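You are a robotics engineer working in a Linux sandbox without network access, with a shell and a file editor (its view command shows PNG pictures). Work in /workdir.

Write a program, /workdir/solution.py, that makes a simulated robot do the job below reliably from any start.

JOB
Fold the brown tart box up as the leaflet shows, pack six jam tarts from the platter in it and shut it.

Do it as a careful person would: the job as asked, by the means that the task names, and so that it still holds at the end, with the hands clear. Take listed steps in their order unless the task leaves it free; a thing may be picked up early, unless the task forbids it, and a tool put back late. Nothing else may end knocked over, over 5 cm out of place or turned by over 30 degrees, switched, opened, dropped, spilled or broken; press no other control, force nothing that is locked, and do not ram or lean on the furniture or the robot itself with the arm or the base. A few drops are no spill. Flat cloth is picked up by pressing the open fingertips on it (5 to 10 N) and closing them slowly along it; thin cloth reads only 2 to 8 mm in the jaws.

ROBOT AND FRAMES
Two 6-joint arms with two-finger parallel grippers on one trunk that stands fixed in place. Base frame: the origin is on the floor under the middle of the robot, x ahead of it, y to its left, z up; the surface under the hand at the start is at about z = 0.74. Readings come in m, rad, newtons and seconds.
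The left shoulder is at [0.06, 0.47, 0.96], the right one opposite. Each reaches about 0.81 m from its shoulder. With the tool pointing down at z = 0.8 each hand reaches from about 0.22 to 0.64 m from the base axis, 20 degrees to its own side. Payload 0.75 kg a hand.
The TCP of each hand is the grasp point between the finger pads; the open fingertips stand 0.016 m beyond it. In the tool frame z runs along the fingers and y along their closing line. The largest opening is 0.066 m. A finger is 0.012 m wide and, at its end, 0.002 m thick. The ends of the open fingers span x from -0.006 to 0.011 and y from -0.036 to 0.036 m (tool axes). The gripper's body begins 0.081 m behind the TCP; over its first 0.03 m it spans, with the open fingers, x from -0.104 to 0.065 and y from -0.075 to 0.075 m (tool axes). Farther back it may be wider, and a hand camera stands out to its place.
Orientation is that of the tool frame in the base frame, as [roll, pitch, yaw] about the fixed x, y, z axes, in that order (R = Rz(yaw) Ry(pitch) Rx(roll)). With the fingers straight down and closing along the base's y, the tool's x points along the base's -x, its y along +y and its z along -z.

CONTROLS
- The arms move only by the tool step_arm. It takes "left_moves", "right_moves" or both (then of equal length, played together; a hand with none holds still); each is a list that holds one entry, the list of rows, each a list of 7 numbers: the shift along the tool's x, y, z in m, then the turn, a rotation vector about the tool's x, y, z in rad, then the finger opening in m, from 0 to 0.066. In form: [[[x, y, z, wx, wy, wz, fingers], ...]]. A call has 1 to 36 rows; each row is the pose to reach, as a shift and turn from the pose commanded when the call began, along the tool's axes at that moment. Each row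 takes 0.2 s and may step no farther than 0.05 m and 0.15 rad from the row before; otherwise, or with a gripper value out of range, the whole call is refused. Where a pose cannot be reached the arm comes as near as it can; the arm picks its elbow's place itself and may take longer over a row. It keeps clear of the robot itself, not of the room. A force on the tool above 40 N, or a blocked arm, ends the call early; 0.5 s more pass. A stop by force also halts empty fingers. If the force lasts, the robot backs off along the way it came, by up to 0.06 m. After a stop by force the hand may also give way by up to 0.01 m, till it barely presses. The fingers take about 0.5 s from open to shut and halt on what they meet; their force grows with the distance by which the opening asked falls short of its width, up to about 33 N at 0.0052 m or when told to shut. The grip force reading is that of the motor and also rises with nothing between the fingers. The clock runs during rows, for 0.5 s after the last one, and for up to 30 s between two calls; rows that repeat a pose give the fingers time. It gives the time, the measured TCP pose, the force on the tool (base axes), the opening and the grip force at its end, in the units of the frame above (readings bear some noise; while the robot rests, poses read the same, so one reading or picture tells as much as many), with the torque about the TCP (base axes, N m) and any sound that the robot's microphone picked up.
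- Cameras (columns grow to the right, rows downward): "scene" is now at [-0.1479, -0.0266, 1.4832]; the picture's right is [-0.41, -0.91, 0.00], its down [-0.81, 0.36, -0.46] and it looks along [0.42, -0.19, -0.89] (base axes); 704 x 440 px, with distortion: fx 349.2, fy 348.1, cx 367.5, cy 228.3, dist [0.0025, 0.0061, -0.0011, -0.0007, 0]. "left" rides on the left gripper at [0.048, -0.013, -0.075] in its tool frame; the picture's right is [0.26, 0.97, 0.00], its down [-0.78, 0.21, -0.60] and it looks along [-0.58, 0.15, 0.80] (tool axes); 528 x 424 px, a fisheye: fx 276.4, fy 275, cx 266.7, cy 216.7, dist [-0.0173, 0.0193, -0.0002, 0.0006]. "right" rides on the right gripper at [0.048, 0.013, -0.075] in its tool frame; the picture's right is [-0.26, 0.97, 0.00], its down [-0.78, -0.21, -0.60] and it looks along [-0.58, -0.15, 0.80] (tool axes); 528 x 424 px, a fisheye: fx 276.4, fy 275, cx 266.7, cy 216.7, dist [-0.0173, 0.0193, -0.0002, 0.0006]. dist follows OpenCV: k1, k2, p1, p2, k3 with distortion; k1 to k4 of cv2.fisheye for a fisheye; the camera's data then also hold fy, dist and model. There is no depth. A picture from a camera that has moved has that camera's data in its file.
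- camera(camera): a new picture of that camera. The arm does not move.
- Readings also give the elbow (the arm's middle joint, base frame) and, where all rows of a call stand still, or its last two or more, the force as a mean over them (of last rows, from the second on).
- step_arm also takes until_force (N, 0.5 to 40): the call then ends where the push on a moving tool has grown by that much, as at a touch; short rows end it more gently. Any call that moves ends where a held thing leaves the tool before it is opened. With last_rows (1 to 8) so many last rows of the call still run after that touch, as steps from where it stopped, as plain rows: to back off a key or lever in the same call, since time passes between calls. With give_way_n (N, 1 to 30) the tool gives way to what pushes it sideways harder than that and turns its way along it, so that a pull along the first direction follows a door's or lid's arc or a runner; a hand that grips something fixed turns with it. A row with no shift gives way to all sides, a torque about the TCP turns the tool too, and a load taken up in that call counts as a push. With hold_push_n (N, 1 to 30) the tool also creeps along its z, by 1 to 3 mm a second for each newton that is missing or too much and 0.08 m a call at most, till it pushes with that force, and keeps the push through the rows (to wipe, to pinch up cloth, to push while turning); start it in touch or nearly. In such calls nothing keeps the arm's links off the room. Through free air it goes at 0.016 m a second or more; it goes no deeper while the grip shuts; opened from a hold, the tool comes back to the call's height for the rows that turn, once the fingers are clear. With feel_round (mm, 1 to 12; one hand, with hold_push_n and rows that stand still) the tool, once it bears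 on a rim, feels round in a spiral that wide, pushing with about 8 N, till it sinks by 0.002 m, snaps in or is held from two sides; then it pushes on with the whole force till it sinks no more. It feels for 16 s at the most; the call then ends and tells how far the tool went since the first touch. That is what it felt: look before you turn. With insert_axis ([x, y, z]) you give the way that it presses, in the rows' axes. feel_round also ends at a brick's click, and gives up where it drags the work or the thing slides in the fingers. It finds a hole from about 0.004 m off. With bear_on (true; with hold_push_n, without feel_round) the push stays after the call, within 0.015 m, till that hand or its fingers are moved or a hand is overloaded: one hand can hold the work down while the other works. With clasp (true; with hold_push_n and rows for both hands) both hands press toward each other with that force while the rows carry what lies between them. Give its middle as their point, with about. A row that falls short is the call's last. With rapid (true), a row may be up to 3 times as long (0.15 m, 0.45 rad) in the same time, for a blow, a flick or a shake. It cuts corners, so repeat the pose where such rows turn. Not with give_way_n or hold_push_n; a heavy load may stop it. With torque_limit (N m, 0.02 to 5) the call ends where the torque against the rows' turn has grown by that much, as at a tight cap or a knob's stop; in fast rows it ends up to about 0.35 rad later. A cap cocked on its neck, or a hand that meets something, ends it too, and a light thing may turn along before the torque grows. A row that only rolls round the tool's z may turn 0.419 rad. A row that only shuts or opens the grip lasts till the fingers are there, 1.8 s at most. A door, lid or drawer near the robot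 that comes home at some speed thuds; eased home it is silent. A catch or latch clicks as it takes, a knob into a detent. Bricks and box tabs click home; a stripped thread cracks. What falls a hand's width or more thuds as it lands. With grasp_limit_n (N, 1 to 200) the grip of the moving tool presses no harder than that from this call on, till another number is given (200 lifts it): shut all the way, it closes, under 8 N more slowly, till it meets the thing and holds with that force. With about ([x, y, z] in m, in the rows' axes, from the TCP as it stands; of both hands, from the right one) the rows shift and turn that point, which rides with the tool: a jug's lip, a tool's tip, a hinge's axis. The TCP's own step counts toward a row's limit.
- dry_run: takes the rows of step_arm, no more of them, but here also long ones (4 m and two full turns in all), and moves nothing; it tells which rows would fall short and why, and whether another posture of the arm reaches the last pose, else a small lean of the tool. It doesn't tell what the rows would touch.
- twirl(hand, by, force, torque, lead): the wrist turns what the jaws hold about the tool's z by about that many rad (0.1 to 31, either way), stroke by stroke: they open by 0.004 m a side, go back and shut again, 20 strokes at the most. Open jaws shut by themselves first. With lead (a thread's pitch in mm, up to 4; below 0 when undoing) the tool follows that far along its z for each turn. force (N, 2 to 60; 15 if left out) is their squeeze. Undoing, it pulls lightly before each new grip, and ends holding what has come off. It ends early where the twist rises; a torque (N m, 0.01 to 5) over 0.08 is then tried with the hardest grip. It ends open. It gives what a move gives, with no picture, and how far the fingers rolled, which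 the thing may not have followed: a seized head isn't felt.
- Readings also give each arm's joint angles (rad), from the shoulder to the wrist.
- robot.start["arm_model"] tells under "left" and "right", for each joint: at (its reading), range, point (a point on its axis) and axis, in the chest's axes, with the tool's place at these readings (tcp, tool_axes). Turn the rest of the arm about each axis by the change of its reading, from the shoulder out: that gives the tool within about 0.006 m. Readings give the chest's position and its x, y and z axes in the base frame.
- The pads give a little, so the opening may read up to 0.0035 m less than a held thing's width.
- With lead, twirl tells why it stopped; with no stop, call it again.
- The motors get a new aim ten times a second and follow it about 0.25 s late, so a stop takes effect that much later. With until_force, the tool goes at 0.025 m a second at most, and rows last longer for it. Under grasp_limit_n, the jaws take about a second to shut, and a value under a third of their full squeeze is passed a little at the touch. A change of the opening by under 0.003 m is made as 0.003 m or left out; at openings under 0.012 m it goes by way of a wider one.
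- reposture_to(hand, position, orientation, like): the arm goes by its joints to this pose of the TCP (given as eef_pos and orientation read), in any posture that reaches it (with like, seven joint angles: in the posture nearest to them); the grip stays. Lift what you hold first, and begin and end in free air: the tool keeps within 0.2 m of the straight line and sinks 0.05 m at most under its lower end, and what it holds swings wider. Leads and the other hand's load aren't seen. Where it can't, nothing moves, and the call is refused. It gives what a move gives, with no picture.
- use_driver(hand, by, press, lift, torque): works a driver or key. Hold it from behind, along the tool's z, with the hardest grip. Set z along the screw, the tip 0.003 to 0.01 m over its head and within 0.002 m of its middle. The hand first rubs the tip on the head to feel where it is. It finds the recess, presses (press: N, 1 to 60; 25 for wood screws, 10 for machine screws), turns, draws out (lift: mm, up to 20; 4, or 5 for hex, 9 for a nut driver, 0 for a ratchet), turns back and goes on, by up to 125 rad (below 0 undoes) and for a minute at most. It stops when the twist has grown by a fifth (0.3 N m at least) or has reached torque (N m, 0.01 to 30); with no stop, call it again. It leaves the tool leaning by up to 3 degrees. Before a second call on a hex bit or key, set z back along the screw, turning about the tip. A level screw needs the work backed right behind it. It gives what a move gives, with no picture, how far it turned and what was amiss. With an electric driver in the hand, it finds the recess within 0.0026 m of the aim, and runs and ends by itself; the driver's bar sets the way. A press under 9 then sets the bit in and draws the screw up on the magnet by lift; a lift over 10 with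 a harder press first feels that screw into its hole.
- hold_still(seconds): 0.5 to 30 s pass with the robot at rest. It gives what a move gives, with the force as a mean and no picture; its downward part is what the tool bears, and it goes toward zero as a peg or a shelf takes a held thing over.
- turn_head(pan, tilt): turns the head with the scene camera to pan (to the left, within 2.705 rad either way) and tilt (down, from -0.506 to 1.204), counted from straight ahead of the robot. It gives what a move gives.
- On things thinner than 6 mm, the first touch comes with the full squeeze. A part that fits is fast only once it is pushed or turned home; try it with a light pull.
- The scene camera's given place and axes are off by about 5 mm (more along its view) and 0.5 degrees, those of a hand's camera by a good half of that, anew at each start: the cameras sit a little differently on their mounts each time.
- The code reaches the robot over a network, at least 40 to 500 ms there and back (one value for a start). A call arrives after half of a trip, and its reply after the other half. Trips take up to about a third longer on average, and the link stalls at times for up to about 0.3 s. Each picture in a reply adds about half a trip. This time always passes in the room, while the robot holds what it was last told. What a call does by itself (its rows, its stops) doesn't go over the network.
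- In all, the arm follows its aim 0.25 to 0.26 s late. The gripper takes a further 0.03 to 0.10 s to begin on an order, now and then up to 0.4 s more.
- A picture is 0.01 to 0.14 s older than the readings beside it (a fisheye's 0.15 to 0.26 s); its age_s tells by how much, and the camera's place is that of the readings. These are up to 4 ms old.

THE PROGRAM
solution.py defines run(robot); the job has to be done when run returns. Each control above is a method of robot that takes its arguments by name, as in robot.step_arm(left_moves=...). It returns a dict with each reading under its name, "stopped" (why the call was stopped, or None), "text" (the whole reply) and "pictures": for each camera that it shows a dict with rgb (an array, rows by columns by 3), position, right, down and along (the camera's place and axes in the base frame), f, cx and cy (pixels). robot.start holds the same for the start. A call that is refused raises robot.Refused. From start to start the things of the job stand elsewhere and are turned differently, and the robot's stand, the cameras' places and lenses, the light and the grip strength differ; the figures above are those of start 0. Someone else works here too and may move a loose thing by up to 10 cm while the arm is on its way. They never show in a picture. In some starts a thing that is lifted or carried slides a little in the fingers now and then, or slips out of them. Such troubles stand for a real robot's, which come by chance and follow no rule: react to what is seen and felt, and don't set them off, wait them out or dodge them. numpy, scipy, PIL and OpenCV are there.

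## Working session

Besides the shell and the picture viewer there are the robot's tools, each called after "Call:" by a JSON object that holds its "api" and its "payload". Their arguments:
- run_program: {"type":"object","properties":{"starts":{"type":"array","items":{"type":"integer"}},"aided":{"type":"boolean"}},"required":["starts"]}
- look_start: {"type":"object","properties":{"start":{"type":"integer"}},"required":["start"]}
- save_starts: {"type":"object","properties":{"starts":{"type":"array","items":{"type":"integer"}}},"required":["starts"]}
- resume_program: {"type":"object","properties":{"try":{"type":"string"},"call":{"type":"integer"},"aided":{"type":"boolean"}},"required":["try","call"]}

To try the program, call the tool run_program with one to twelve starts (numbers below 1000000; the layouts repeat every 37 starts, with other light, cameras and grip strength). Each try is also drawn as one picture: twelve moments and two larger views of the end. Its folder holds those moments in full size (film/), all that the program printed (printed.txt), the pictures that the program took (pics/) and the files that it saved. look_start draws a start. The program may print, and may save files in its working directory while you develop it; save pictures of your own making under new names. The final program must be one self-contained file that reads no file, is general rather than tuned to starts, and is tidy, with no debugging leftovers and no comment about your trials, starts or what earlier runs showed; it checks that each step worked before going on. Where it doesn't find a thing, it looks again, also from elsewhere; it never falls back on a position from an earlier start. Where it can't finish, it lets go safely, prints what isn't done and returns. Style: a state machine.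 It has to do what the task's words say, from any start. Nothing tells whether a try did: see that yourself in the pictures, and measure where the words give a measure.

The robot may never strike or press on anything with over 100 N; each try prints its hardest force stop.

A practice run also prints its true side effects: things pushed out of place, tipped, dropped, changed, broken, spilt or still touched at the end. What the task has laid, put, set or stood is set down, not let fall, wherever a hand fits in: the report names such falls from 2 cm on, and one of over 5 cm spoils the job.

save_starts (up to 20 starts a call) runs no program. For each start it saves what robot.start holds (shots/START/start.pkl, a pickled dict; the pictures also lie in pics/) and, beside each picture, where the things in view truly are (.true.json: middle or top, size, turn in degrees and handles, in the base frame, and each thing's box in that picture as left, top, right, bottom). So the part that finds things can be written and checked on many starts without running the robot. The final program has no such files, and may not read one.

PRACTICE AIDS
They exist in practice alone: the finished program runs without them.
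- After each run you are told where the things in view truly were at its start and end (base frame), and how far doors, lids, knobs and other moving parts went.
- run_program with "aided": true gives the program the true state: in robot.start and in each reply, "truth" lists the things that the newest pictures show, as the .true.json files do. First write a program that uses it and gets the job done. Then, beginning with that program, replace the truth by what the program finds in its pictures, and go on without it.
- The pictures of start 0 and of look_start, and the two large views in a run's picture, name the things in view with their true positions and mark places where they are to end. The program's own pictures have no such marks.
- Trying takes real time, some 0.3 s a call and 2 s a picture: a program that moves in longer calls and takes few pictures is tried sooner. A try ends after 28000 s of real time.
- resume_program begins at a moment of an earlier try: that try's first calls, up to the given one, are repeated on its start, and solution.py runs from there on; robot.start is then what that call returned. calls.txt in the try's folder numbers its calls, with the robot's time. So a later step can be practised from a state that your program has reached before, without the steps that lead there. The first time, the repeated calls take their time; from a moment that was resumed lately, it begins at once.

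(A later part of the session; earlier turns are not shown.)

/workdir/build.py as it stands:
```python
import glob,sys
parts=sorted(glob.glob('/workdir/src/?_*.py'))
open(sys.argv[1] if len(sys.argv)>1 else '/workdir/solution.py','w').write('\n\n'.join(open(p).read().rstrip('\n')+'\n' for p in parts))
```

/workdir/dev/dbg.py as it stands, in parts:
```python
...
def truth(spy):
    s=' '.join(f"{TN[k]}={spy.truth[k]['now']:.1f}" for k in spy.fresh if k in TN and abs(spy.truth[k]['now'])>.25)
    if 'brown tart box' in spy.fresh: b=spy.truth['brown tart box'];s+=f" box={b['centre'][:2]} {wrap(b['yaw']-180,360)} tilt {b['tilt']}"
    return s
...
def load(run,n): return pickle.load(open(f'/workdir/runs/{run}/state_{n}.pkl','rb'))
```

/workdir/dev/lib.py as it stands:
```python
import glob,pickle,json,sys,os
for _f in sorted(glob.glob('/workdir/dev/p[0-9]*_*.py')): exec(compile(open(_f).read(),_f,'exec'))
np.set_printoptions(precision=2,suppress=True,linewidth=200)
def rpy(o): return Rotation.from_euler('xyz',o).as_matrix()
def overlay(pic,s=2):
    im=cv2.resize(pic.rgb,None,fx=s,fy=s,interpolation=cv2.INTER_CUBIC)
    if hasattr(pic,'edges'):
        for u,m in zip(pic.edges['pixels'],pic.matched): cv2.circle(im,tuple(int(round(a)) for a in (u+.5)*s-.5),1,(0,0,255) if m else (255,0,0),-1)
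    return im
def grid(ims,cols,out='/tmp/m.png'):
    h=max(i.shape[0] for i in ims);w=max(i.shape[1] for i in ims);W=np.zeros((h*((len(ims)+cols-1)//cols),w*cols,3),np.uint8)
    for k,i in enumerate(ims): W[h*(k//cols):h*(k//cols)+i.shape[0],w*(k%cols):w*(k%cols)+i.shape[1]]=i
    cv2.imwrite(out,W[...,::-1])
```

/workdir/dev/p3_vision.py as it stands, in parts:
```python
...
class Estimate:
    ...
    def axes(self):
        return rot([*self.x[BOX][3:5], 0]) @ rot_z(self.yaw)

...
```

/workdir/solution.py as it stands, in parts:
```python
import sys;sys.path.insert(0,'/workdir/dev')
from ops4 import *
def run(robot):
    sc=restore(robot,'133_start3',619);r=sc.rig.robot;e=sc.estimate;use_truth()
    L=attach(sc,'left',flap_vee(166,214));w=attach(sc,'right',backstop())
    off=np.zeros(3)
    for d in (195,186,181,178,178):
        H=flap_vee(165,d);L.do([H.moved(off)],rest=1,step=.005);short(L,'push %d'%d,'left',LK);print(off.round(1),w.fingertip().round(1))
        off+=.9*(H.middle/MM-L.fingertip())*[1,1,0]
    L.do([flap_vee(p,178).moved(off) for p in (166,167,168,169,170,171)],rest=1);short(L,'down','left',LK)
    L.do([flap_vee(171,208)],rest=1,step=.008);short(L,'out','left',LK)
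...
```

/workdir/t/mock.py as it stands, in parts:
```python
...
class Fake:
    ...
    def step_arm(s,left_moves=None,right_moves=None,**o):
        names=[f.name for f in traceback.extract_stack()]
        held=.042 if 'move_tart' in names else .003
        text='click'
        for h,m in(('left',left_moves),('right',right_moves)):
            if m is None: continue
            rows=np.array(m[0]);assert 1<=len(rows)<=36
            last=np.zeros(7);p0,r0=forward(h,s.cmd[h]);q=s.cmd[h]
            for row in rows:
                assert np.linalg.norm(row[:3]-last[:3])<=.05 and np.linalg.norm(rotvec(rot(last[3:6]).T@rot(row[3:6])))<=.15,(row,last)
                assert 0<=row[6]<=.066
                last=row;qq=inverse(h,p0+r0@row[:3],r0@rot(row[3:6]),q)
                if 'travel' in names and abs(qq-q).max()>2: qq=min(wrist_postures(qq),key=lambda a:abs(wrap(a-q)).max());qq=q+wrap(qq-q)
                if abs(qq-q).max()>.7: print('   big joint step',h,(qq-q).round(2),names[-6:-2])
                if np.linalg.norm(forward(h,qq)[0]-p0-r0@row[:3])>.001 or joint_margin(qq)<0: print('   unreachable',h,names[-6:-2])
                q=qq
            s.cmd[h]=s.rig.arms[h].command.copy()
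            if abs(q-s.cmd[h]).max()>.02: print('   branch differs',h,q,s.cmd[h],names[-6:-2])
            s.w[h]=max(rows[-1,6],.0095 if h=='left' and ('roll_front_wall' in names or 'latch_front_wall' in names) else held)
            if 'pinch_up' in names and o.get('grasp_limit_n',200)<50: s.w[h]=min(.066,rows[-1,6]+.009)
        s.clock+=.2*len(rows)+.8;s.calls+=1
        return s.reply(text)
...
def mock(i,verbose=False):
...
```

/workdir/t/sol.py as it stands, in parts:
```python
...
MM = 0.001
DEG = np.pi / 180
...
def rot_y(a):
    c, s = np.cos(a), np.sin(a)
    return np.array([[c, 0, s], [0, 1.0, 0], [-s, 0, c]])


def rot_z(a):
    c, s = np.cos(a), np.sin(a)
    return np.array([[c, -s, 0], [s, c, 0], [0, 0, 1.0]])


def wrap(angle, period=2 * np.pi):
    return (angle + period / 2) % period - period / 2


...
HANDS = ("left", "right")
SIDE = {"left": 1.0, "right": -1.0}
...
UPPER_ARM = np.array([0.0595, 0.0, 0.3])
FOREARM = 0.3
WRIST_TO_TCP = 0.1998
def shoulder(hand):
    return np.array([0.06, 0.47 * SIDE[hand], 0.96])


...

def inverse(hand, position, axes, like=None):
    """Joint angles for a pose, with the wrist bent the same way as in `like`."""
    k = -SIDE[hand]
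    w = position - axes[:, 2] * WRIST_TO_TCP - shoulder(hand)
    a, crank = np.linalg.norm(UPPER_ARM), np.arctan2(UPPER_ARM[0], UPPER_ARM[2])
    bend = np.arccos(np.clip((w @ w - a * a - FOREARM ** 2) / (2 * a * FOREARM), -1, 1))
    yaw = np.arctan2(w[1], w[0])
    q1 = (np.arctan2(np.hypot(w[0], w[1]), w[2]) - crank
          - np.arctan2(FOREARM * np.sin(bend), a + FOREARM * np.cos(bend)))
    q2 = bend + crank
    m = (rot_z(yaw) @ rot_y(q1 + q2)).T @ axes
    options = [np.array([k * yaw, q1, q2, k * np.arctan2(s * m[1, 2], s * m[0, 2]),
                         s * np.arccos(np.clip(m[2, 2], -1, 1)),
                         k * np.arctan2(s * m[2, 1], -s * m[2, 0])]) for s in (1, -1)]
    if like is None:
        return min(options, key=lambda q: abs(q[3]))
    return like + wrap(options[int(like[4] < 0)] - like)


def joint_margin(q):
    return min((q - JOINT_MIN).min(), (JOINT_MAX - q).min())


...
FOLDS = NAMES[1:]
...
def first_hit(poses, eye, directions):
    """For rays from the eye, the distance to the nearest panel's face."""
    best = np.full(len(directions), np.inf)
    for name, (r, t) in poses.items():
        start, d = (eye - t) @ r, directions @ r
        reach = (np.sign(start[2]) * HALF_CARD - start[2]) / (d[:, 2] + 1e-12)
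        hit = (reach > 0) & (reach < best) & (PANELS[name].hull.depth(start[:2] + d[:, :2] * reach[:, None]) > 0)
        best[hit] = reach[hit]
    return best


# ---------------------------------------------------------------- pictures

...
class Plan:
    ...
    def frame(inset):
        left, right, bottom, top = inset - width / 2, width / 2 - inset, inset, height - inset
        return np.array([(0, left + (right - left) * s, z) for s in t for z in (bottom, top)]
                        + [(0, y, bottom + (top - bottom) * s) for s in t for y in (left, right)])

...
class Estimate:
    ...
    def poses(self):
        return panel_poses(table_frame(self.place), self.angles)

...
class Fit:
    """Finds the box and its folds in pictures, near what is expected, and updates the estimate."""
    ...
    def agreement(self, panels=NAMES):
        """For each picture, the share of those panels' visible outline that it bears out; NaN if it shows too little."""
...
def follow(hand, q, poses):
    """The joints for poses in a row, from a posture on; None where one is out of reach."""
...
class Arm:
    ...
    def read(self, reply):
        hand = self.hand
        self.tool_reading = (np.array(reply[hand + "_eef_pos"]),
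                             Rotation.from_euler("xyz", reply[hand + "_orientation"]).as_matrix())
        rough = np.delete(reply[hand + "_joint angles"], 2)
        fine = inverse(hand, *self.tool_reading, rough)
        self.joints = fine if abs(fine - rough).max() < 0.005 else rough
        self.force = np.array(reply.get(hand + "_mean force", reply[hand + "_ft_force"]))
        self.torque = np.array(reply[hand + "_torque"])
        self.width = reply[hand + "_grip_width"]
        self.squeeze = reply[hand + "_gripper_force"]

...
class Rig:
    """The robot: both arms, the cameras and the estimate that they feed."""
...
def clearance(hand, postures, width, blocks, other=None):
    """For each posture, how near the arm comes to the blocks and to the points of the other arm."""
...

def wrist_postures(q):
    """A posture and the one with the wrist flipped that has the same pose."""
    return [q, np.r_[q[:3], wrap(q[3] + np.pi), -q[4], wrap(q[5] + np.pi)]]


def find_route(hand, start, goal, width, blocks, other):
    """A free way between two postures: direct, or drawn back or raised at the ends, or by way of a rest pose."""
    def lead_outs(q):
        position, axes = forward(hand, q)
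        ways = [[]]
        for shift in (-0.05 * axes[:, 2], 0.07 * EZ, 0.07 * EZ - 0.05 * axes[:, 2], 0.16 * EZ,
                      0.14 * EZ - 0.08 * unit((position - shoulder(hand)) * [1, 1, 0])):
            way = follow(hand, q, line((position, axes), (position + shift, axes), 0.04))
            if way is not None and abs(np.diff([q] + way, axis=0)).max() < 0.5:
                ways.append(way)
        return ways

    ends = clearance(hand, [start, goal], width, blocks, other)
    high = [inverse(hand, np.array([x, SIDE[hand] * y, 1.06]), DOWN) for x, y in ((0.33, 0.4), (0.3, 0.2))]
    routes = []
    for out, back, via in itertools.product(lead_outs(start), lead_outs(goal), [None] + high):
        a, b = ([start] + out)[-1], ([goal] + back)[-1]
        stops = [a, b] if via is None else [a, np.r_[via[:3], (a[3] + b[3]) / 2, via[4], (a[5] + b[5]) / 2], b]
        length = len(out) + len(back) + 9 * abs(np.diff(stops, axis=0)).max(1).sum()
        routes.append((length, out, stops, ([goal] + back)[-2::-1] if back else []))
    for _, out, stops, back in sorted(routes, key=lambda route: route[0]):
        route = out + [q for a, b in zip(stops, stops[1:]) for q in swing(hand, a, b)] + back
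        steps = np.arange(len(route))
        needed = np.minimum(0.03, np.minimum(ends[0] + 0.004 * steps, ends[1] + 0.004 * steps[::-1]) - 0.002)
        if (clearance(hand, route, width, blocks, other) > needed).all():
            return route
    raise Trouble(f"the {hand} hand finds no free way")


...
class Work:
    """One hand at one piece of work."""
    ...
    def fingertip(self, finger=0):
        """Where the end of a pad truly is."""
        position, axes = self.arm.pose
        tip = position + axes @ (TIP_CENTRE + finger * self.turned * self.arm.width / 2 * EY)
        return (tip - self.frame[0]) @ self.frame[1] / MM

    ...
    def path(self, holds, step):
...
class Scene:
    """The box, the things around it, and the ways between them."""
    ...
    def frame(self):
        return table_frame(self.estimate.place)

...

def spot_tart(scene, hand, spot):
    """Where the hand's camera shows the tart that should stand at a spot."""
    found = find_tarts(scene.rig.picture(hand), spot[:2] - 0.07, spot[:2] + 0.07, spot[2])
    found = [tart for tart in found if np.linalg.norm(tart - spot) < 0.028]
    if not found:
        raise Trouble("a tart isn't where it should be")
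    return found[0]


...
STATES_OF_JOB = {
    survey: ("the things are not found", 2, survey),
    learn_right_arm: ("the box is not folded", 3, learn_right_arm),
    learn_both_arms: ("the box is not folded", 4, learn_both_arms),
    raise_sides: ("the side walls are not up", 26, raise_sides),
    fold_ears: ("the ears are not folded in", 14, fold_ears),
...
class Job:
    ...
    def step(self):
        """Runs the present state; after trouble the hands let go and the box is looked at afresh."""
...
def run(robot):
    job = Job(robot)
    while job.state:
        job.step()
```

```bash
cd /workdir; cat dev/dbg.py; python - <<'EOF'
import json,glob
print(open(glob.glob('/workdir/shots/3/pics/*scene.true.json')[0]).read()[:2500])
EOF
```

```text
from lib import *
import time
class Spy:
    """Wraps the robot: counts calls, keeps truth."""
    def __init__(s,robot,n=0): s._r=robot;s.n=n;s.start=robot.start;s.Refused=robot.Refused;s.truth={};s.note(robot.start)
    def note(s,r):
        for t in r.get('truth') or []: s.truth[t['name'].replace('brown tart box ','')]=t
        s.fresh=[t['name'].replace('brown tart box ','') for t in r.get('truth') or []]
    def __getattr__(s,k):
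        f=getattr(s._r,k)
        def g(**a):
            r=f(**a);s.n+=1;s.note(r)
            ex=[l for l in r['text'].split('\n') if any(w in l for w in('sound','click','thud','stopped','reach','heard'))]
            if ex: print('   !',s.n,k,ex)
            return r
        return g
TN={'left side':'far side','right side':'near side','left front ear':'far front ear','right front ear':'near front ear','left back ear':'far back ear','right back ear':'near back ear','front wall':'front','wall top':'top','inner wall':'inner','back wall':'back','lid':'lid','lid flap':'flap','left lid wing':'far wing','right lid wing':'near wing'}
def truth(spy):
    s=' '.join(f"{TN[k]}={spy.truth[k]['now']:.1f}" for k in spy.fresh if k in TN and abs(spy.truth[k]['now'])>.25)
    if 'brown tart box' in spy.fresh: b=spy.truth['brown tart box'];s+=f" box={b['centre'][:2]} {wrap(b['yaw']-180,360)} tilt {b['tilt']}"
    return s
def save(sc,tag=''):
    rig=sc.rig;spy=rig.robot;rig.robot=None
    pickle.dump(sc,open(f'state_{spy.n}.pkl','wb'));rig.robot=spy
    print(f'== saved {tag} at call {spy.n}')
def restore(robot,run,n):
    sc=pickle.load(open(f'/workdir/runs/{run}/state_{n}.pkl','rb'));sc.rig.robot=Spy(robot,n);return sc
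def keep(rig,pic,tag):
    cv2.imwrite(f'o{rig.robot.n:03d}_{tag}.png',overlay(pic)[...,::-1])
def why(hand,holds,frame,blocks,other=None):
    for turned in (1,-1):
        poses=[h.pose(frame,turned) for h in holds]
        reach=max(np.linalg.norm(p-WRIST_TO_TCP*r[:,2]-shoulder(hand)) for p,r in poses)
        poses=poses[:1]+[pose for a,b in zip(poses,poses[1:]) for pose in line(a,b,.06,.18)]
        for q in wrist_postures(inverse(hand,*poses[0])):
            P=[];qq=q
            for p in poses: qq=inverse(hand,*p,qq);P.append(qq)
            P=np.array(P);m=np.minimum(P-JOINT_MIN,JOINT_MAX-P).min(0)
            print(hand,turned,'reach %.3f'%reach,'q4 %.2f..%.2f'%(P[:,4].min(),P[:,4].max()),'margin',m,'gaps',np.array([clearance(hand,P,max(h.width for h in holds),[b]).min() for b in blocks])/MM,'' if other is None else 'other %.0f'%(clearance(hand,P,.06,[Block((0,0,-9),np.eye(3),(1,1,1))],other).min()/MM))
def load(run,n): return pickle.load(open(f'/workdir/runs/{run}/state_{n}.pkl','rb'))
{"time_s": 0.0, "things": [{"name": "brown tart box", "centre": [0.439, -0.214, 0.742], "size": [0.193, 0.203, 0.003], "yaw": 173.0, "tilt": 0, "foot_top_z": [0.74, 0.743], "box": [365, 199, 433, 248]}, {"name": "jam tart", "centre": [0.573, 0.11, 0.761], "size": [0.05, 0.05, 0.021], "yaw": 18.0, "tilt": 0, "foot_top_z": [0.75, 0.771], "box": [287, 194, 303, 207]}, {"name": "brown tart box inside", "top": [0.438, -0.215, 0.743], "size": [0.166, 0.166], "yaw": 173.0}, {"name": "jam tart", "centre": [0.577, 0.196, 0.761], "size": [0.05, 0.05, 0.021], "yaw": 42.0, "tilt": 0, "foot_top_z": [0.75, 0.771], "box": [262, 195, 277, 209]}, {"name": "jam tart", "centre": [0.566, 0.018, 0.761], "size": [0.05, 0.05, 0.021], "yaw": 32.0, "tilt": 0, "foot_top_z": [0.75, 0.771], "box": [315, 192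, 330, 205]}, {"name": "jam tart", "centre": [0.491, 0.204, 0.761], "size": [0.05, 0.05, 0.021], "yaw": 78.0, "tilt": 0, "foot_top_z": [0.75, 0.771], "box": [258, 215, 274, 230]}, {"name": "jam tart", "centre": [0.486, 0.11, 0.761], "size": [0.05, 0.05, 0.021], "yaw": 1.0, "tilt": 0, "foot_top_z": [0.75, 0.771], "box": [287, 213, 304, 227]}, {"name": "jam tart", "centre": [0.483, 0.027, 0.761], "size": [0.05, 0.05, 0.021], "yaw": 43.0, "tilt": 0, "foot_top_z": [0.75, 0.771], "box": [314, 210, 330, 224]}, {"name": "brown tart box front wall", "centre": [0.454, -0.091, 0.742], "moves": "turns", "axis": [0.99, -0.13, 0.0], "pivot": [0.452, -0.113, 0.742], "now": -0.1, "shut_open": [90.0, 0.0], "box": [353, 201, 367, 249]}, {"name": "brown tart box right front ear", "centre": [0.338, -0.074, 0.742], "handles": [[0.344, -0.054, 0.742]], "moves": "turns", "axis": [0.99, -0.13, 0.0], "pivot": [0.333, -0.101, 0.742], "now": 0.0, "shut_open": [90.0, 0.0], "box": [350, 248, 369, 260]}, {"name": "brown tart box wall top", "centre": [0.458, -0.067, 0.742], "moves": "turns", "axis": [0.99, -0.13, 0.0], "pivot": [0.457, -0.07, 0.742], "now": -0.0, "shut_open": [90.0, 0.0], "box": [351, 202, 353, 248]}, {"name": "brown tart box right side", "centre": [0.321, -0.198, 0.742], "moves": "turns", "axis": [0.13, 0.99, 0.0], "pivot": [0.343, -0.201, 0.742], "now": 0.0, "shut_open": [90.0, 0.0], "box": [368, 246, 434, 260]}, {"name": "brown tart box inner wall", "centre": [0.461, -0.042, 0.742], "handles": [[0.462, -0.029, 0.742]], "moves": "turns", "axis": [0.99, -0.13, 0.0], "pivot": [0.458, -0.063, 0.742], "now": -0.0, "shut_open": [90.0, 0.0], "box": [337, 202, 352, 248]}, {"name": "brown tart box le
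```

```bash
cd /workdir; python - <<'EOF'
p='src/a_geometry.py';s=open(p).read()
a=s.index('def inverse(');b=s.index('def joint_margin')
s=s[:a]+'''def inverse(hand, position, axes, like=None):
    """Joint angles for a pose, with the wrist bent downward; they run on from `like` without a jump."""
    k = -SIDE[hand]
    w = position - axes[:, 2] * WRIST_TO_TCP - shoulder(hand)
    a, crank = np.linalg.norm(UPPER_ARM), np.arctan2(UPPER_ARM[0], UPPER_ARM[2])
    bend = np.arccos(np.clip((w @ w - a * a - FOREARM ** 2) / (2 * a * FOREARM), -1, 1))
    yaw = np.arctan2(w[1], w[0])
    q1 = (np.arctan2(np.hypot(w[0], w[1]), w[2]) - crank
          - np.arctan2(FOREARM * np.sin(bend), a + FOREARM * np.cos(bend)))
    q2 = bend + crank
    m = (rot_z(yaw) @ rot_y(q1 + q2)).T @ axes
    q = np.array([k * yaw, q1, q2, k * np.arctan2(m[1, 2], m[0, 2]), np.arccos(np.clip(m[2, 2], -1, 1)),
                  k * np.arctan2(m[2, 1], -m[2, 0])])
    return q if like is None else like + wrap(q - like)


'''+s[b:]
open(p,'w').write(s)
p='src/g_room.py';s=open(p).read()
a=s.index('def wrist_postures');b=s.index('def find_route')
s=s[:a]+s[b:]
open(p,'w').write(s)
p='src/h_holds.py';s=open(p).read()
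a=s.index('            for q in wrist_postures');b=s.index('        return best\n')
s=s[:a]+'''            path = follow(hand, inverse(hand, *poses[0]), poses)
            if path is None or np.array(path)[:, 4].min() < 0.18 + 4 * spare:
                continue
            slack, room = min(map(joint_margin, path)), clearance(hand, path, widths, blocks, other).min()
            if slack > 0.02 + 4 * spare and room > gap + spare:
                score = min(slack, 0.3) + 10 * min(room, 0.035) - 0.1 * abs(np.array(path)[:, 3]).max()
                score -= 0 if near is None else 0.04 * abs(path[0] - near).max()
                if best is None or score > best[0]:
                    best = (score, turned, path[0])
'''+s[b:]
open(p,'w').write(s)
s=open('t/mock.py').read()
s=s.replace("if 'travel' in names and abs(qq-q).max()>2: qq=min(wrist_postures(qq),key=lambda a:abs(wrap(a-q)).max());qq=q+wrap(qq-q)\n                ","")
open('t/mock.py','w').write(s)
EOF
mkdir -p dev/v; cat > dev/har.py <<'EOF'
"""Practice harness: logs, records pictures, saves and restores checkpoints."""
import os,sys,pickle,glob,time,traceback,zlib
import sol
from sol import *
np.set_printoptions(precision=1,suppress=True,linewidth=220)
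TN={'left side':'far side','right side':'near side','left front ear':'far front ear','right front ear':'near front ear','left back ear':'far back ear','right back ear':'near back ear','front wall':'front','wall top':'top','inner wall':'inner','back wall':'back','lid':'lid','lid flap':'flap','left lid wing':'far wing','right lid wing':'near wing'}
def short(f): return ''.join(w[0] for w in f.split()) if ' ' in f else f[:3]
LOG=None
def log(*a):
    print('%4d %6.1f'%(SPY.n,SPY.clock),*a,file=LOG,flush=True)
class Spy:
    def __init__(s,robot,n=0):
        s._r=robot;s.n=n;s.start=robot.start;s.Refused=robot.Refused;s.truth={};s.fresh={};s.tarts=[];s.datas={};s.note(robot.start)
    def note(s,r):
        s.last=r;s.clock=r.get('clock',getattr(s,'clock',0))
        if r.get('pictures') and r.get('truth'):
            for t in r['truth']:
                k=t['name'].replace('brown tart box ','');s.truth[k]=t;s.fresh[k]=t
            s.tarts=[t['centre'] for t in r['truth'] if t['name']=='jam tart']
    def __getattr__(s,k):
        f=getattr(s._r,k)
        def g(**a):
            try: r=f(**a)
            except s.Refused as e: s.n+=1;log('   REFUSED',k,e);raise
            s.n+=1;s.note(r)
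            if k=='camera': s.datas[a['camera']]=r['pictures'][a['camera']]
            ex=[l[:160] for l in r['text'].split('\n') if any(w in l for w in('sound','click','thud','stopped','reach','heard'))]
            if ex: log('   !',k,ex)
            return r
        return g
def truth_now():
    T={TN[k]:t['now'] for k,t in SPY.fresh.items() if k in TN};b=SPY.fresh.get('brown tart box')
    return T,None if b is None else np.array([*b['centre'][:2],wrap(b['yaw']-180,360)*DEG,b['tilt']])
def patch():
    opic=Rig.picture
    def picture(self,camera):
        p=opic(self,camera);d=dict(SPY.datas[camera]);d.pop('rgb')
        p.rec=dict(camera=camera,data=d,n=SPY.n,joints=p.joints,tool=None if camera=='scene' else self.arms[camera].tool_reading,palette=self.palettes[camera],width=None if camera=='scene' else self.arms[camera].width,tarts=SPY.tarts)
        pickle.dump(p.rec,open('rec/p%04d.pkl'%SPY.n,'wb'));return p
    Rig.picture=picture
    ofit=Fit.__init__
    def fit(self,e,pictures):
        before=e.angles;p0=e.place;ofit(self,e,pictures);T,b=truth_now();A=e.angles
        pickle.dump(dict(prior=self.prior,x=e.x,cov=e.cov,pics=[p.rec['n'] for p in pictures],T=T,box=b),open('rec/f%04d_%d.pkl'%(SPY.n,len(glob.glob('rec/f%04d*'%SPY.n))),'wb'))
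        s=' '.join(short(f)+'%.0f'%A[f]+('/%.0f'%T[f] if f in T else '')+('*' if f in T and abs(T[f]-A[f])>5 else '') for f in FOLDS if abs(A[f])>2.5 or abs(T.get(f,0))>2.5)
        log('  fit',''.join(p.camera[0] for p in pictures),(self.agreement()*100).round(),'at',e.place/[MM,MM,DEG],'err',None if b is None else (e.place-b[:3])/[MM,MM,DEG],'TILT %.0f'%b[3] if b is not None and b[3] else '',s)
    Fit.__init__=fit
    olook=Scene.look
    def look(self,*a,**k): SPY.fresh={};return olook(self,*a,**k)
    Scene.look=look
    odo=Work.do
    def do(self,holds,*a,**k):
        try: return odo(self,holds,*a,**k)
        finally:
            f=[f for f in traceback.extract_stack()[:-1] if f.name not in('do','carry','arrive')][-1]
            log('    do',self.hand[0],f.name,f.lineno,'miss',self.fingertip()-self.last.middle,'w %.1f/%.0f'%(self.width,self.last.grip),'sq %.0f'%self.arm.squeeze,'F',(self.frame[1].T@self.arm.force).round())
    Work.do=do
    def logged(name):
        f=getattr(sol,name)
        def g(*a,**k):
            log(' >',name,*[x for x in a if isinstance(x,(int,float,str,np.ndarray))]);r=f(*a,**k)
            if isinstance(r,(bool,int,np.ndarray)): log(' <',name,r*1000 if isinstance(r,np.ndarray) else r,*([np.array(min(SPY.tarts,key=lambda t:np.linalg.norm(t-r)))*1000] if name=='spot_tart' and SPY.tarts else []))
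            return r
        setattr(sol,name,g)
    for name in 'drag calibrate pinch_up crease_side sweep_ear hold_box_down squeeze_ear break_front_crease curl_inner_wall break_back_crease roll_front_wall latch_front_wall fold_by_grip hem_wing swing_lid_over tuck_flap press_lid_home move_tart spot_tart'.split():
        if hasattr(sol,name): logged(name)
    sol.print=lambda *a:(log('PRINT',*a),print(*a))
def key(r): return '%.1f_%08x'%(r['clock'],zlib.crc32(repr([list(r[h+'_joint angles']) for h in HANDS]).encode()))
def save(job):
    if 'left_joint angles' not in SPY.last: return
    sc=job.scene;stage=sc.stage;sc.stage=next((k for k,v in vars(sol).items() if v is stage and isinstance(v,Stage)),None);sc.rig.robot=None
    try: pickle.dump((SPY.n,job),open('ck/%04d_%s.pkl'%(SPY.n,key(SPY.last)),'wb'))
    finally: sc.stage=stage;sc.rig.robot=SPY
def main(robot,until=None,hook=None):
    global SPY,LOG
    os.makedirs('ck',exist_ok=True);os.makedirs('rec',exist_ok=True);LOG=open('log.txt','w');SPY=Spy(robot);patch()
    if robot.start['clock']>0:
        start=os.getcwd().split('_start')[-1]
        files=sorted(glob.glob('/workdir/runs/*_start%s/ck/*_%s.pkl'%(start,key(robot.start)))) or sorted(glob.glob('/workdir/runs/*_start%s/ck/*_%.1f_*.pkl'%(start,robot.start['clock'])))
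        SPY.n,job=pickle.load(open(files[-1],'rb'));sc=job.scene;sc.rig.robot=SPY;sc.stage=getattr(sol,sc.stage) if sc.stage else None
        job.runs={s:job.runs.get(s,0) for s in STATES_OF_JOB};log('resumed',files[-1])
    else: job=Job(SPY)
    if hook: hook(job)
    while job.state:
        save(job);log('==',job.state.__name__)
        if until and until(job): log('stopped by harness');return
        try: job.step()
        except Exception: log(traceback.format_exc());raise
    log('END')
EOF
cat > mk.py <<'EOF'
"""python mk.py ['until expr'] ['hook code'] : writes a practice solution.py that runs the present sources under the harness"""
import glob,os,sys,shutil
n=len(glob.glob('/workdir/dev/v/*'));d='/workdir/dev/v/%03d'%n;os.makedirs(d)
os.system('python /workdir/build.py %s/sol.py'%d);shutil.copy('/workdir/dev/har.py',d)
until=sys.argv[1] if len(sys.argv)>1 and sys.argv[1] else 'False';hook=sys.argv[2] if len(sys.argv)>2 else 'pass'
open('/workdir/solution.py','w').write('import sys\nsys.path.insert(0,%r)\nimport har,sol\nfrom sol import *\ndef hook(job):\n    scene=job.scene\n    %s\ndef run(robot):\n    har.main(robot,lambda job: %s,hook)\n'%(d,hook.replace('\n','\n    '),until));print(d)
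EOF
cd t; python mock.py [4] | tail -1; cd ..; python mk.py "job.state is sol.break_creases or har.SPY.clock>520 or job.runs[job.state]>11"; cat solution.py
```

```text
4 ok clock 1098 cpu 12 pics 162 tartmoves 11 learn_(425,-210,-6) break_(420,-280,-3) break_(420,-190,-3) fold_l(405,-155,0)
/workdir/dev/v/000
import sys
sys.path.insert(0,'/workdir/dev/v/000')
import har,sol
from sol import *
def hook(job):
    scene=job.scene
    pass
def run(robot):
    har.main(robot,lambda job: job.state is sol.break_creases or har.SPY.clock>520 or job.runs[job.state]>11,hook)
```

Call:
{"api": "run_program", "payload": {"starts": [3,5,9,27], "aided": true}}

```text
start 3: the program ran to its end; ended at 412 s after 242 calls; force stops 1, the hardest at 40 N; side effects: none; picture: runs/135_start3/film.png
truly, at the start (base frame, m): brown tart box middle [0.439, -0.214, 0.742], turned 173.0 degrees; jam tart middle [0.573, 0.11, 0.761], turned 18.0 degrees; brown tart box inside top [0.438, -0.215, 0.743], turned 173.0 degrees; jam tart middle [0.577, 0.196, 0.761], turned 42.0 degrees; jam tart middle [0.566, 0.018, 0.761], turned 32.0 degrees; jam tart middle [0.491, 0.204, 0.761], turned 78.0 degrees; jam tart middle [0.486, 0.11, 0.761], turned 1.0 degrees; jam tart middle [0.483, 0.027, 0.761], turned 43.0 degrees; brown tart box front wall middle [0.454, -0.091, 0.742], turned to -0.1 degrees (shut 90.0, open 0.0); brown tart box right front ear middle [0.338, -0.074, 0.742], turned to 0.0 degrees (shut 90.0, open 0.0); brown tart box wall top middle [0.458, -0.067, 0.742], turned to -0.0 degrees (shut 90.0, open 0.0); brown tart box right side middle [0.321, -0.198, 0.742], turned to 0.0 degrees (shut 90.0, open 0.0); brown tart box inner wall middle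 [0.461, -0.042, 0.742], turned to -0.0 degrees (shut 90.0, open 0.0); brown tart box left front ear middle [0.572, -0.104, 0.742], turned to 0.0 degrees (shut 90.0, open 0.0); brown tart box left side middle [0.556, -0.229, 0.742], turned to 0.0 degrees (shut 90.0, open 0.0); platter middle [0.529, 0.111, 0.745], turned -3.0 degrees
truly, at the end (base frame, m): brown tart box middle [0.447, -0.242, 0.742], turned 171.0 degrees; jam tart middle [0.573, 0.11, 0.761], turned 18.0 degrees; brown tart box inside top [0.447, -0.243, 0.743], turned 171.0 degrees; jam tart middle [0.577, 0.196, 0.761], turned 42.0 degrees; jam tart middle [0.566, 0.018, 0.761], turned 32.0 degrees; jam tart middle [0.491, 0.204, 0.761], turned 78.0 degrees; jam tart middle [0.486, 0.11, 0.761], turned 1.0 degrees; jam tart middle [0.483, 0.027, 0.761], turned 43.0 degrees; brown tart box right back ear middle [0.353, -0.328, 0.769], turned to 86.0 degrees (shut 90.0, open 0.0); brown tart box right side middle [0.346, -0.226, 0.762], turned to 71.9 degrees (shut 90.0, open 0.0); brown tart box back wall middle [0.428, -0.363, 0.742], turned to 0.0 degrees (shut 90.0, open 0.0); brown tart box right lid wing middle [0.302, -0.466, 0.742], turned to 0.0 degrees (shut 90.0, open 0.0); brown tart box lid middle [0.41, -0.48, 0.741], turned to -0.0 degrees (shut 90.0, open 0.0); brown tart box left back ear middle [0.511, -0.352, 0.77], turned to 87.6 degrees (shut 90.0, open 0.0); brown tart box right front ear middle [0.386, -0.12, 0.769], turned to 63.5 degrees (shut 90.0, open 0.0); brown tart box left side middle [0.55, -0.258, 0.762], turned to 71.1 degrees (shut 90.0, open 0.0)
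truly, parts that move: brown tart box front wall turns from 90 (shut) to 0 (open) degrees: -0.1 at the start, -0.1 to 0.5 on the way, -0 at the end; brown tart box right front ear turns from 90 (shut) to 0 (open) degrees: 0 at the start, -0.7 to 63.9 on the way, 63.5 at the end; brown tart box wall top turns from 90 (shut) to 0 (open) degrees: -0 at the start, -0 to 0.2 on the way, 0.2 at the end; brown tart box right side turns from 90 (shut) to 0 (open) degrees: 0 at the start, -0.1 to 134.8 on the way, 71.9 at the end; brown tart box inner wall turns from 90 (shut) to 0 (open) degrees: -0 at the start, -0 to 0.1 on the way, 0.1 at the end; brown tart box left front ear turns from 90 (shut) to 0 (open) degrees: 0 at the start, -1.4 to 63 on the way, 62.7 at the end; brown tart box left side turns from 90 (shut) to 0 (open) degrees: 0 at the start, -0.1 to 136.1 on the way, 71.1 at the end; brown tart box back wall turns from 90 (shut) to 0 (open) degrees: 0 at the start, -0.2 to 0.7 on the way, 0 at the end
Trying again, as the right hand was stopped (stopped in row 3 (right hand): the force on the tool passed its limit at 40 N (the readings are from after the stop); the commanded pose is now the measured one).

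start 5: the program ran to its end; ended at 182 s after 117 calls; force stops 2, the hardest at 40 N; side effects: none; picture: runs/135_start5/film.png
truly, at the start (base frame, m): brown tart box middle [0.441, -0.23, 0.741], turned -170.0 degrees; jam tart middle [0.372, 0.073, 0.761], turned -71.0 degrees; brown tart box inside top [0.441, -0.232, 0.743], turned -170.0 degrees; jam tart middle [0.465, 0.156, 0.761], turned -12.0 degrees; jam tart middle [0.288, 0.162, 0.761], turned -46.0 degrees; jam tart middle [0.458, 0.07, 0.761], turned -48.0 degrees; jam tart middle [0.28, 0.08, 0.761], turned -58.0 degrees; jam tart middle [0.372, 0.16, 0.761], turned -88.0 degrees; platter middle [0.373, 0.117, 0.745], turned -92.0 degrees; brown tart box right front ear middle [0.303, -0.127, 0.741], turned to 0.0 degrees (shut 90.0, open 0.0); brown tart box wall top middle [0.416, -0.084, 0.741], turned to 0.0 degrees (shut 90.0, open 0.0); brown tart box front wall middle [0.42, -0.109, 0.741], turned to -0.0 degrees (shut 90.0, open 0.0); brown tart box inner wall middle [0.412, -0.06, 0.741], turned to 0.0 degrees (shut 90.0, open 0.0); brown tart box right side middle [0.324, -0.25, 0.741], turned to 0.0 degrees (shut 90.0, open 0.0); brown tart box left front ear middle [0.536, -0.087, 0.741], turned to 0.0 degrees (shut 90.0, open 0.0); brown tart box left side middle [0.557, -0.211, 0.741], turned to 0.0 degrees (shut 90.0, open 0.0)
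truly, at the end (base frame, m): brown tart box middle [0.427, -0.215, 0.742], turned -171.0 degrees; jam tart middle [0.372, 0.073, 0.761], turned -71.0 degrees; brown tart box inside top [0.427, -0.216, 0.743], turned -171.0 degrees; jam tart middle [0.465, 0.156, 0.761], turned -12.0 degrees; jam tart middle [0.288, 0.162, 0.761], turned -46.0 degrees; jam tart middle [0.458, 0.07, 0.761], turned -48.0 degrees; jam tart middle [0.28, 0.08, 0.761], turned -58.0 degrees; jam tart middle [0.372, 0.16, 0.761], turned -88.0 degrees; brown tart box right lid wing middle [0.356, -0.472, 0.742], turned to 0.0 degrees (shut 90.0, open 0.0); brown tart box right back ear middle [0.329, -0.353, 0.742], turned to 0.1 degrees (shut 90.0, open 0.0); brown tart box lid middle [0.463, -0.453, 0.741], turned to 0.0 degrees (shut 90.0, open 0.0); brown tart box lid flap middle [0.48, -0.565, 0.741], turned to 0.0 degrees (shut 90.0, open 0.0); brown tart box back wall middle [0.445, -0.336, 0.741], turned to -0.0 degrees (shut 90.0, open 0.0); brown tart box right side middle [0.31, -0.232, 0.742], turned to 0.0 degrees (shut 90.0, open 0.0); brown tart box left lid wing middle [0.571, -0.44, 0.742], turned to 0.0 degrees (shut 90.0, open 0.0)
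truly, parts that move: brown tart box right front ear turns from 90 (shut) to 0 (open) degrees: 0 at the start, 0 to 0 on the way, 0 at the end; brown tart box wall top turns from 90 (shut) to 0 (open) degrees: 0 at the start, 0 to 0 on the way, 0 at the end; brown tart box front wall turns from 90 (shut) to 0 (open) degrees: -0 at the start, -0 to -0 on the way, 0 at the end; brown tart box inner wall turns from 90 (shut) to 0 (open) degrees: 0 at the start, 0 to 0 on the way, 0 at the end; brown tart box right side turns from 90 (shut) to 0 (open) degrees: 0 at the start, 0 to 0 on the way, 0 at the end; brown tart box left front ear turns from 90 (shut) to 0 (open) degrees: 0 at the start, 0 to 0 on the way, 0 at the end; brown tart box left side turns from 90 (shut) to 0 (open) degrees: 0 at the start, 0 to 0 on the way, 0 at the end; brown tart box right lid wing turns from 90 (shut) to 0 (open) degrees: 0 at the start, 0 to 0 on the way, 0 at the end
Trying again, as the right hand was stopped (stopped in row 6 (right hand): the force on the tool passed its limit at 40 N (the readings are from after the stop); the commanded pose is now the measured one).
Trying again, as there is no room to work on the box.
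Trying again, as there is no room to work on the box.
Trying again, as the right hand was stopped (stopped in row 7 (right hand): the force on the tool passed its limit at 40 N (the readings are from after the stop); the commanded pose is now the measured one).
Giving up: the box is not folded, and nothing after that is done.

start 9: the program ran to its end; ended at 175 s after 119 calls; force stops 1, the hardest at 40 N; side effects: none; picture: runs/135_start9/film.png
truly, at the start (base frame, m): brown tart box middle [0.449, -0.116, 0.741], turned -163.0 degrees; jam tart middle [0.547, 0.129, 0.761], turned -123.0 degrees; brown tart box inside top [0.45, -0.118, 0.743], turned -163.0 degrees; jam tart middle [0.633, 0.144, 0.761], turned -87.0 degrees; jam tart middle [0.613, 0.236, 0.761], turned -163.0 degrees; jam tart middle [0.594, 0.317, 0.761], turned -121.0 degrees; jam tart middle [0.528, 0.214, 0.761], turned -147.0 degrees; jam tart middle [0.512, 0.304, 0.761], turned -133.0 degrees; platter middle [0.572, 0.224, 0.745], turned -168.0 degrees; brown tart box right front ear middle [0.3, -0.031, 0.741], turned to 0.0 degrees (shut 90.0, open 0.0); brown tart box right side middle [0.336, -0.151, 0.741], turned to 0.0 degrees (shut 90.0, open 0.0); brown tart box front wall middle [0.413, 0.002, 0.741], turned to -0.0 degrees (shut 90.0, open 0.0); brown tart box wall top middle [0.406, 0.025, 0.741], turned to 0.0 degrees (shut 90.0, open 0.0); brown tart box inner wall middle [0.398, 0.049, 0.741], turned to 0.0 degrees (shut 90.0, open 0.0); brown tart box right back ear middle [0.372, -0.268, 0.741], turned to 0.0 degrees (shut 90.0, open 0.0); brown tart box back wall middle [0.485, -0.234, 0.741], turned to -0.0 degrees (shut 90.0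, open 0.0)
truly, at the end (base frame, m): brown tart box middle [0.431, -0.219, 0.741], turned -164.0 degrees; jam tart middle [0.547, 0.129, 0.761], turned -123.0 degrees; brown tart box inside top [0.431, -0.221, 0.743], turned -164.0 degrees; jam tart middle [0.633, 0.144, 0.761], turned -87.0 degrees; jam tart middle [0.613, 0.236, 0.761], turned -163.0 degrees; jam tart middle [0.594, 0.317, 0.761], turned -121.0 degrees; jam tart middle [0.528, 0.214, 0.761], turned -147.0 degrees; jam tart middle [0.512, 0.304, 0.761], turned -133.0 degrees; brown tart box right lid wing middle [0.393, -0.484, 0.742], turned to 0.0 degrees (shut 90.0, open 0.0); brown tart box right back ear middle [0.351, -0.37, 0.742], turned to 0.0 degrees (shut 90.0, open 0.0); brown tart box lid middle [0.497, -0.451, 0.742], turned to -0.0 degrees (shut 90.0, open 0.0); brown tart box back wall middle [0.465, -0.338, 0.742], turned to 0.0 degrees (shut 90.0, open 0.0); brown tart box right side middle [0.317, -0.252, 0.742], turned to 0.0 degrees (shut 90.0, open 0.0); brown tart box lid flap middle [0.528, -0.561, 0.742], turned to 0.0 degrees (shut 90.0, open 0.0); brown tart box left lid wing middle [0.602, -0.424, 0.742], turned to 0.0 degrees (shut 90.0, open 0.0)
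truly, parts that move: brown tart box right front ear turns from 90 (shut) to 0 (open) degrees: 0 at the start, 0 to 0 on the way, 0 at the end; brown tart box right side turns from 90 (shut) to 0 (open) degrees: 0 at the start, 0 to 0 on the way, 0 at the end; brown tart box front wall turns from 90 (shut) to 0 (open) degrees: -0 at the start, -0 to -0 on the way, 0 at the end; brown tart box wall top turns from 90 (shut) to 0 (open) degrees: 0 at the start, 0 to 0 on the way, 0 at the end; brown tart box inner wall turns from 90 (shut) to 0 (open) degrees: 0 at the start, 0 to 0 on the way, 0 at the end; brown tart box right back ear turns from 90 (shut) to 0 (open) degrees: 0 at the start, 0 to 0 on the way, 0 at the end; brown tart box back wall turns from 90 (shut) to 0 (open) degrees: -0 at the start, -0 to -0 on the way, 0 at the end; brown tart box left front ear turns from 90 (shut) to 0 (open) degrees: 0 at the start, 0 to 0.1 on the way, 0.1 at the end
Trying again, as there is no room to work on the box.
Trying again, as the right hand was stopped (stopped in row 7 (right hand): the force on the tool passed its limit at 40 N (the readings are from after the stop); the commanded pose is now the measured one).
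Trying again, as there is no room to work on the box.
Trying again, as there is no room to work on the box.
Giving up: the box is not folded, and nothing after that is done.

start 27: the program ran to its end; ended at 153 s after 84 calls; force stops 1, the hardest at 40 N; side effects: none; picture: runs/135_start27/film.png
truly, at the start (base frame, m): brown tart box middle [0.338, -0.246, 0.741], turned 149.0 degrees; jam tart middle [0.422, 0.296, 0.761], turned -138.0 degrees; brown tart box inside top [0.337, -0.247, 0.743], turned 149.0 degrees; jam tart middle [0.323, 0.13, 0.761], turned -140.0 degrees; jam tart middle [0.409, 0.12, 0.761], turned -104.0 degrees; jam tart middle [0.417, 0.213, 0.761], turned 180.0 degrees; jam tart middle [0.34, 0.307, 0.761], turned -150.0 degrees; jam tart middle [0.33, 0.216, 0.761], turned -164.0 degrees; brown tart box right front ear middle [0.302, -0.077, 0.741], turned to 0.0 degrees (shut 90.0, open 0.0); brown tart box inner wall middle [0.427, -0.098, 0.741], turned to 0.0 degrees (shut 90.0, open 0.0); brown tart box wall top middle [0.415, -0.119, 0.741], turned to 0.0 degrees (shut 90.0, open 0.0); brown tart box front wall middle [0.402, -0.14, 0.741], turned to -0.0 degrees (shut 90.0, open 0.0); brown tart box right side middle [0.237, -0.185, 0.741], turned to 0.0 degrees (shut 90.0, open 0.0); platter middle [0.374, 0.214, 0.745], turned 175.0 degrees; brown tart box left front ear middle [0.504, -0.2, 0.741], turned to 0.0 degrees (shut 90.0, open 0.0); brown tart box left side middle [0.439, -0.307, 0.741], turned to 0.0 degrees (shut 90.0, open 0.0)
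truly, at the end (base frame, m): brown tart box middle [0.434, -0.205, 0.742], turned 153.0 degrees; jam tart middle [0.422, 0.296, 0.761], turned -138.0 degrees; brown tart box inside top [0.433, -0.207, 0.743], turned 153.0 degrees; jam tart middle [0.323, 0.13, 0.761], turned -140.0 degrees; jam tart middle [0.409, 0.12, 0.761], turned -104.0 degrees; jam tart middle [0.417, 0.213, 0.761], turned 180.0 degrees; jam tart middle [0.34, 0.307, 0.761], turned -150.0 degrees; jam tart middle [0.33, 0.216, 0.761], turned -164.0 degrees; brown tart box lid middle [0.324, -0.42, 0.742], turned to -0.0 degrees (shut 90.0, open 0.0); brown tart box lid flap middle [0.273, -0.521, 0.741], turned to 0.0 degrees (shut 90.0, open 0.0); brown tart box left lid wing middle [0.42, -0.472, 0.742], turned to 0.0 degrees (shut 90.0, open 0.0); brown tart box right lid wing middle [0.226, -0.373, 0.742], turned to 0.0 degrees (shut 90.0, open 0.0); brown tart box back wall middle [0.378, -0.315, 0.742], turned to 0.0 degrees (shut 90.0, open 0.0); brown tart box left back ear middle [0.483, -0.368, 0.742], turned to 0.1 degrees (shut 90.0, open 0.0); brown tart box right back ear middle [0.273, -0.261, 0.742], turned to 0.1 degrees (shut 90.0, open 0.0); platter middle [0.374, 0.214, 0.745], turned 175.0 degrees
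truly, parts that move: brown tart box right front ear turns from 90 (shut) to 0 (open) degrees: 0 at the start, 0 to 0 on the way, 0 at the end; brown tart box inner wall turns from 90 (shut) to 0 (open) degrees: 0 at the start, 0 to 0 on the way, -0 at the end; brown tart box wall top turns from 90 (shut) to 0 (open) degrees: 0 at the start, 0 to 0 on the way, 0 at the end; brown tart box front wall turns from 90 (shut) to 0 (open) degrees: -0 at the start, -0 to -0 on the way, 0 at the end; brown tart box right side turns from 90 (shut) to 0 (open) degrees: 0 at the start, 0 to 0.1 on the way, 0.1 at the end; brown tart box left front ear turns from 90 (shut) to 0 (open) degrees: 0 at the start, 0 to 0 on the way, 0 at the end; brown tart box left side turns from 90 (shut) to 0 (open) degrees: 0 at the start, 0 to 0 on the way, 0 at the end; brown tart box left lid wing turns from 90 (shut) to 0 (open) degrees: 0 at the start, 0 to 0 on the way, 0 at the end
Trying again, as the left hand's camera doesn't show the blank.
Trying again, as the left hand's camera doesn't show the blank.
Trying again, as the right hand was stopped (stopped in row 6 (right hand): the force on the tool passed its limit at 40 N (the readings are from after the stop); the commanded pose is now the measured one).
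Trying again, as the left hand's camera doesn't show the blank.
Giving up: the box is not folded, and nothing after that is done.
```

```bash
cd /workdir/runs; cut -c1-200 135_start9/log.txt | head -50
```

```text
   0    0.0 == survey
   6    7.8   fit s [100.] at [ 449.2 -111.6   17.3] err [0.2 4.4 0.3]  
   6    7.8 == learn_right_arm
   6    7.8  > calibrate right
   9   11.1   fit sr [100.  98.] at [ 448.4 -111.6   17.3] err [-0.6  4.4  0.3]  
  12   14.0   fit sr [100.  88.] at [ 447.4 -112.9   17.2] err [-1.6  3.1  0.2]  
  15   17.8   fit sr [100. 100.] at [ 447.5 -113.7   17.2] err [-1.5  2.3  0.2]  
  15   17.8  < calibrate 3
  15   17.8 == learn_both_arms
  15   17.8  > drag [ 0.4 -0.2 -0.1]
  18   23.4   fit sr [100.  98.] at [ 446.7 -115.1   17.1] err [-2.3  0.9  0.1]  
  19   27.5     do r drag 1549 miss [-2.2 -2.6  0.4] w 60.0/60 sq 0 F [4. 4. 8.]
  20   29.7     do r lift_off 1325 miss [-2.1 -1.8  0. ] w 60.0/60 sq 0 F [-0. -0. -2.]
  22   29.7   fit sr [23. 22.] at [ 431.8 -211.7   -2.9] err [ -6.2 -13.7 -19.9]  
  22   29.7   fit s [22.] at [ 428.3 -209.    -4. ] err [ -9.7 -11.  -21. ]  
  22   29.7   fit sr [99. 94.] at [ 434.6 -194.7   17.6] err [-3.4  3.3  0.6]  
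  22   29.7  > drag [ 0.4 -0.2 -0.1]
  25   33.6   fit sr [100.  99.] at [ 434.2 -195.1   17.5] err [-3.8  2.9  0.5]  
  26   37.7     do r drag 1549 miss [-2.9  2.2  0.7] w 60.0/60 sq 0 F [5. 4. 8.]
  27   39.9     do r lift_off 1325 miss [ 0.3 -1.8 -0.4] w 60.0/60 sq 0 F [-1.  0. -2.]
  29   39.9   fit sr [24. 24.] at [ 424.1 -228.7   -3. ] err [ -7.9  -8.7 -19. ]  
  29   39.9   fit s [23.] at [ 422.9 -222.2   -4. ] err [ -9.1  -2.2 -20. ]  
  29   39.9   fit sr [100.  97.] at [ 428.3 -216.8   16.7] err [-3.7  3.2  0.7]  
  29   39.9  > drag [ 0.4 -0.2 -0.1]
  32   43.7   fit sr [100.  98.] at [ 427.8 -217.1   16.6] err [-4.2  2.9  0.6]  
  33   47.9     do r drag 1549 miss [-1.4 -0.9  0.6] w 59.9/60 sq 0 F [-3. -7. 19.]
  34   50.1     do r lift_off 1325 miss [-0.1  2.   3. ] w 60.0/60 sq 0 F [-0.  0. -2.]
  36   50.1   fit sr [24. 23.] at [ 425.2 -227.5   -2.9] err [ -6.8  -8.5 -18.9]  
  36   50.1   fit s [22.] at [ 423.  -222.5   -4.2] err [ -9.   -3.5 -20.2]  
  36   50.1   fit sr [100.  96.] at [ 428.3 -215.2   16.7] err [-3.7  3.8  0.7]  
  36   50.1  > drag [ 0.4 -0.2 -0.1]
  39   53.8   fit sr [100.  99.] at [ 427.8 -215.1   16.6] err [-4.2  3.9  0.6]  
  40   58.0     do r drag 1549 miss [0.7 1.8 0.2] w 60.0/60 sq 0 F [-1. -4. 16.]
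  41   60.2     do r lift_off 1325 miss [ 0.3  3.1 -0.1] w 60.0/60 sq 0 F [-1. -0. -2.]
  43   60.2   fit sr [24. 25.] at [ 424.4 -227.4   -3.2] err [ -7.6  -8.4 -19.2]  
  43   60.2   fit s [22.] at [ 422.6 -221.4   -4.1] err [ -9.4  -2.4 -20.1]  
  43   60.2   fit sr [100.  97.] at [ 427.4 -213.9   16.9] err [-4.6  5.1  0.9]  
  43   60.2 PRINT Trying again, as there is no room to work on the box.
  45   65.1   fit s [100.] at [ 427.5 -213.8   16.8] err [-4.5  5.2  0.8]  
  45   65.1 == learn_both_arms
  45   65.1  > drag [ 0.4 -0.2 -0.1]
  48   67.3   fit sr [100.  99.] at [ 427.1 -213.9   16.8] err [-4.9  5.1  0.8]  
  49   71.4     do r drag 1549 miss [-0.6  1.1  0.6] w 60.0/60 sq 0 F [-0. -3.  8.]
  50   73.6     do r lift_off 1325 miss [2.  2.8 8.3] w 60.0/60 sq 0 F [-1. -0. -2.]
  52   73.6   fit sr [24. 23.] at [ 424.2 -222.1   -3.4] err [ -6.8  -6.1 -19.4]  
  52   73.6   fit s [23.] at [ 421.6 -219.3   -4.3] err [ -9.4  -3.3 -20.3]  
  52   73.6   fit sr [100.  97.] at [ 426.3 -211.1   16.7] err [-4.7  4.9  0.7]  
  52   73.6  > drag [ 0.4 -0.2 -0.1]
  55   77.5   fit sr [100. 100.] at [ 426.  -211.2   16.6] err [-5.   4.8  0.6]  
  56   80.1    ! step_arm ['stopped in row 7 (right hand): the force on the tool passed its limit at 40 N (the readings are from after the stop); the commanded pose is now the measured one']
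```

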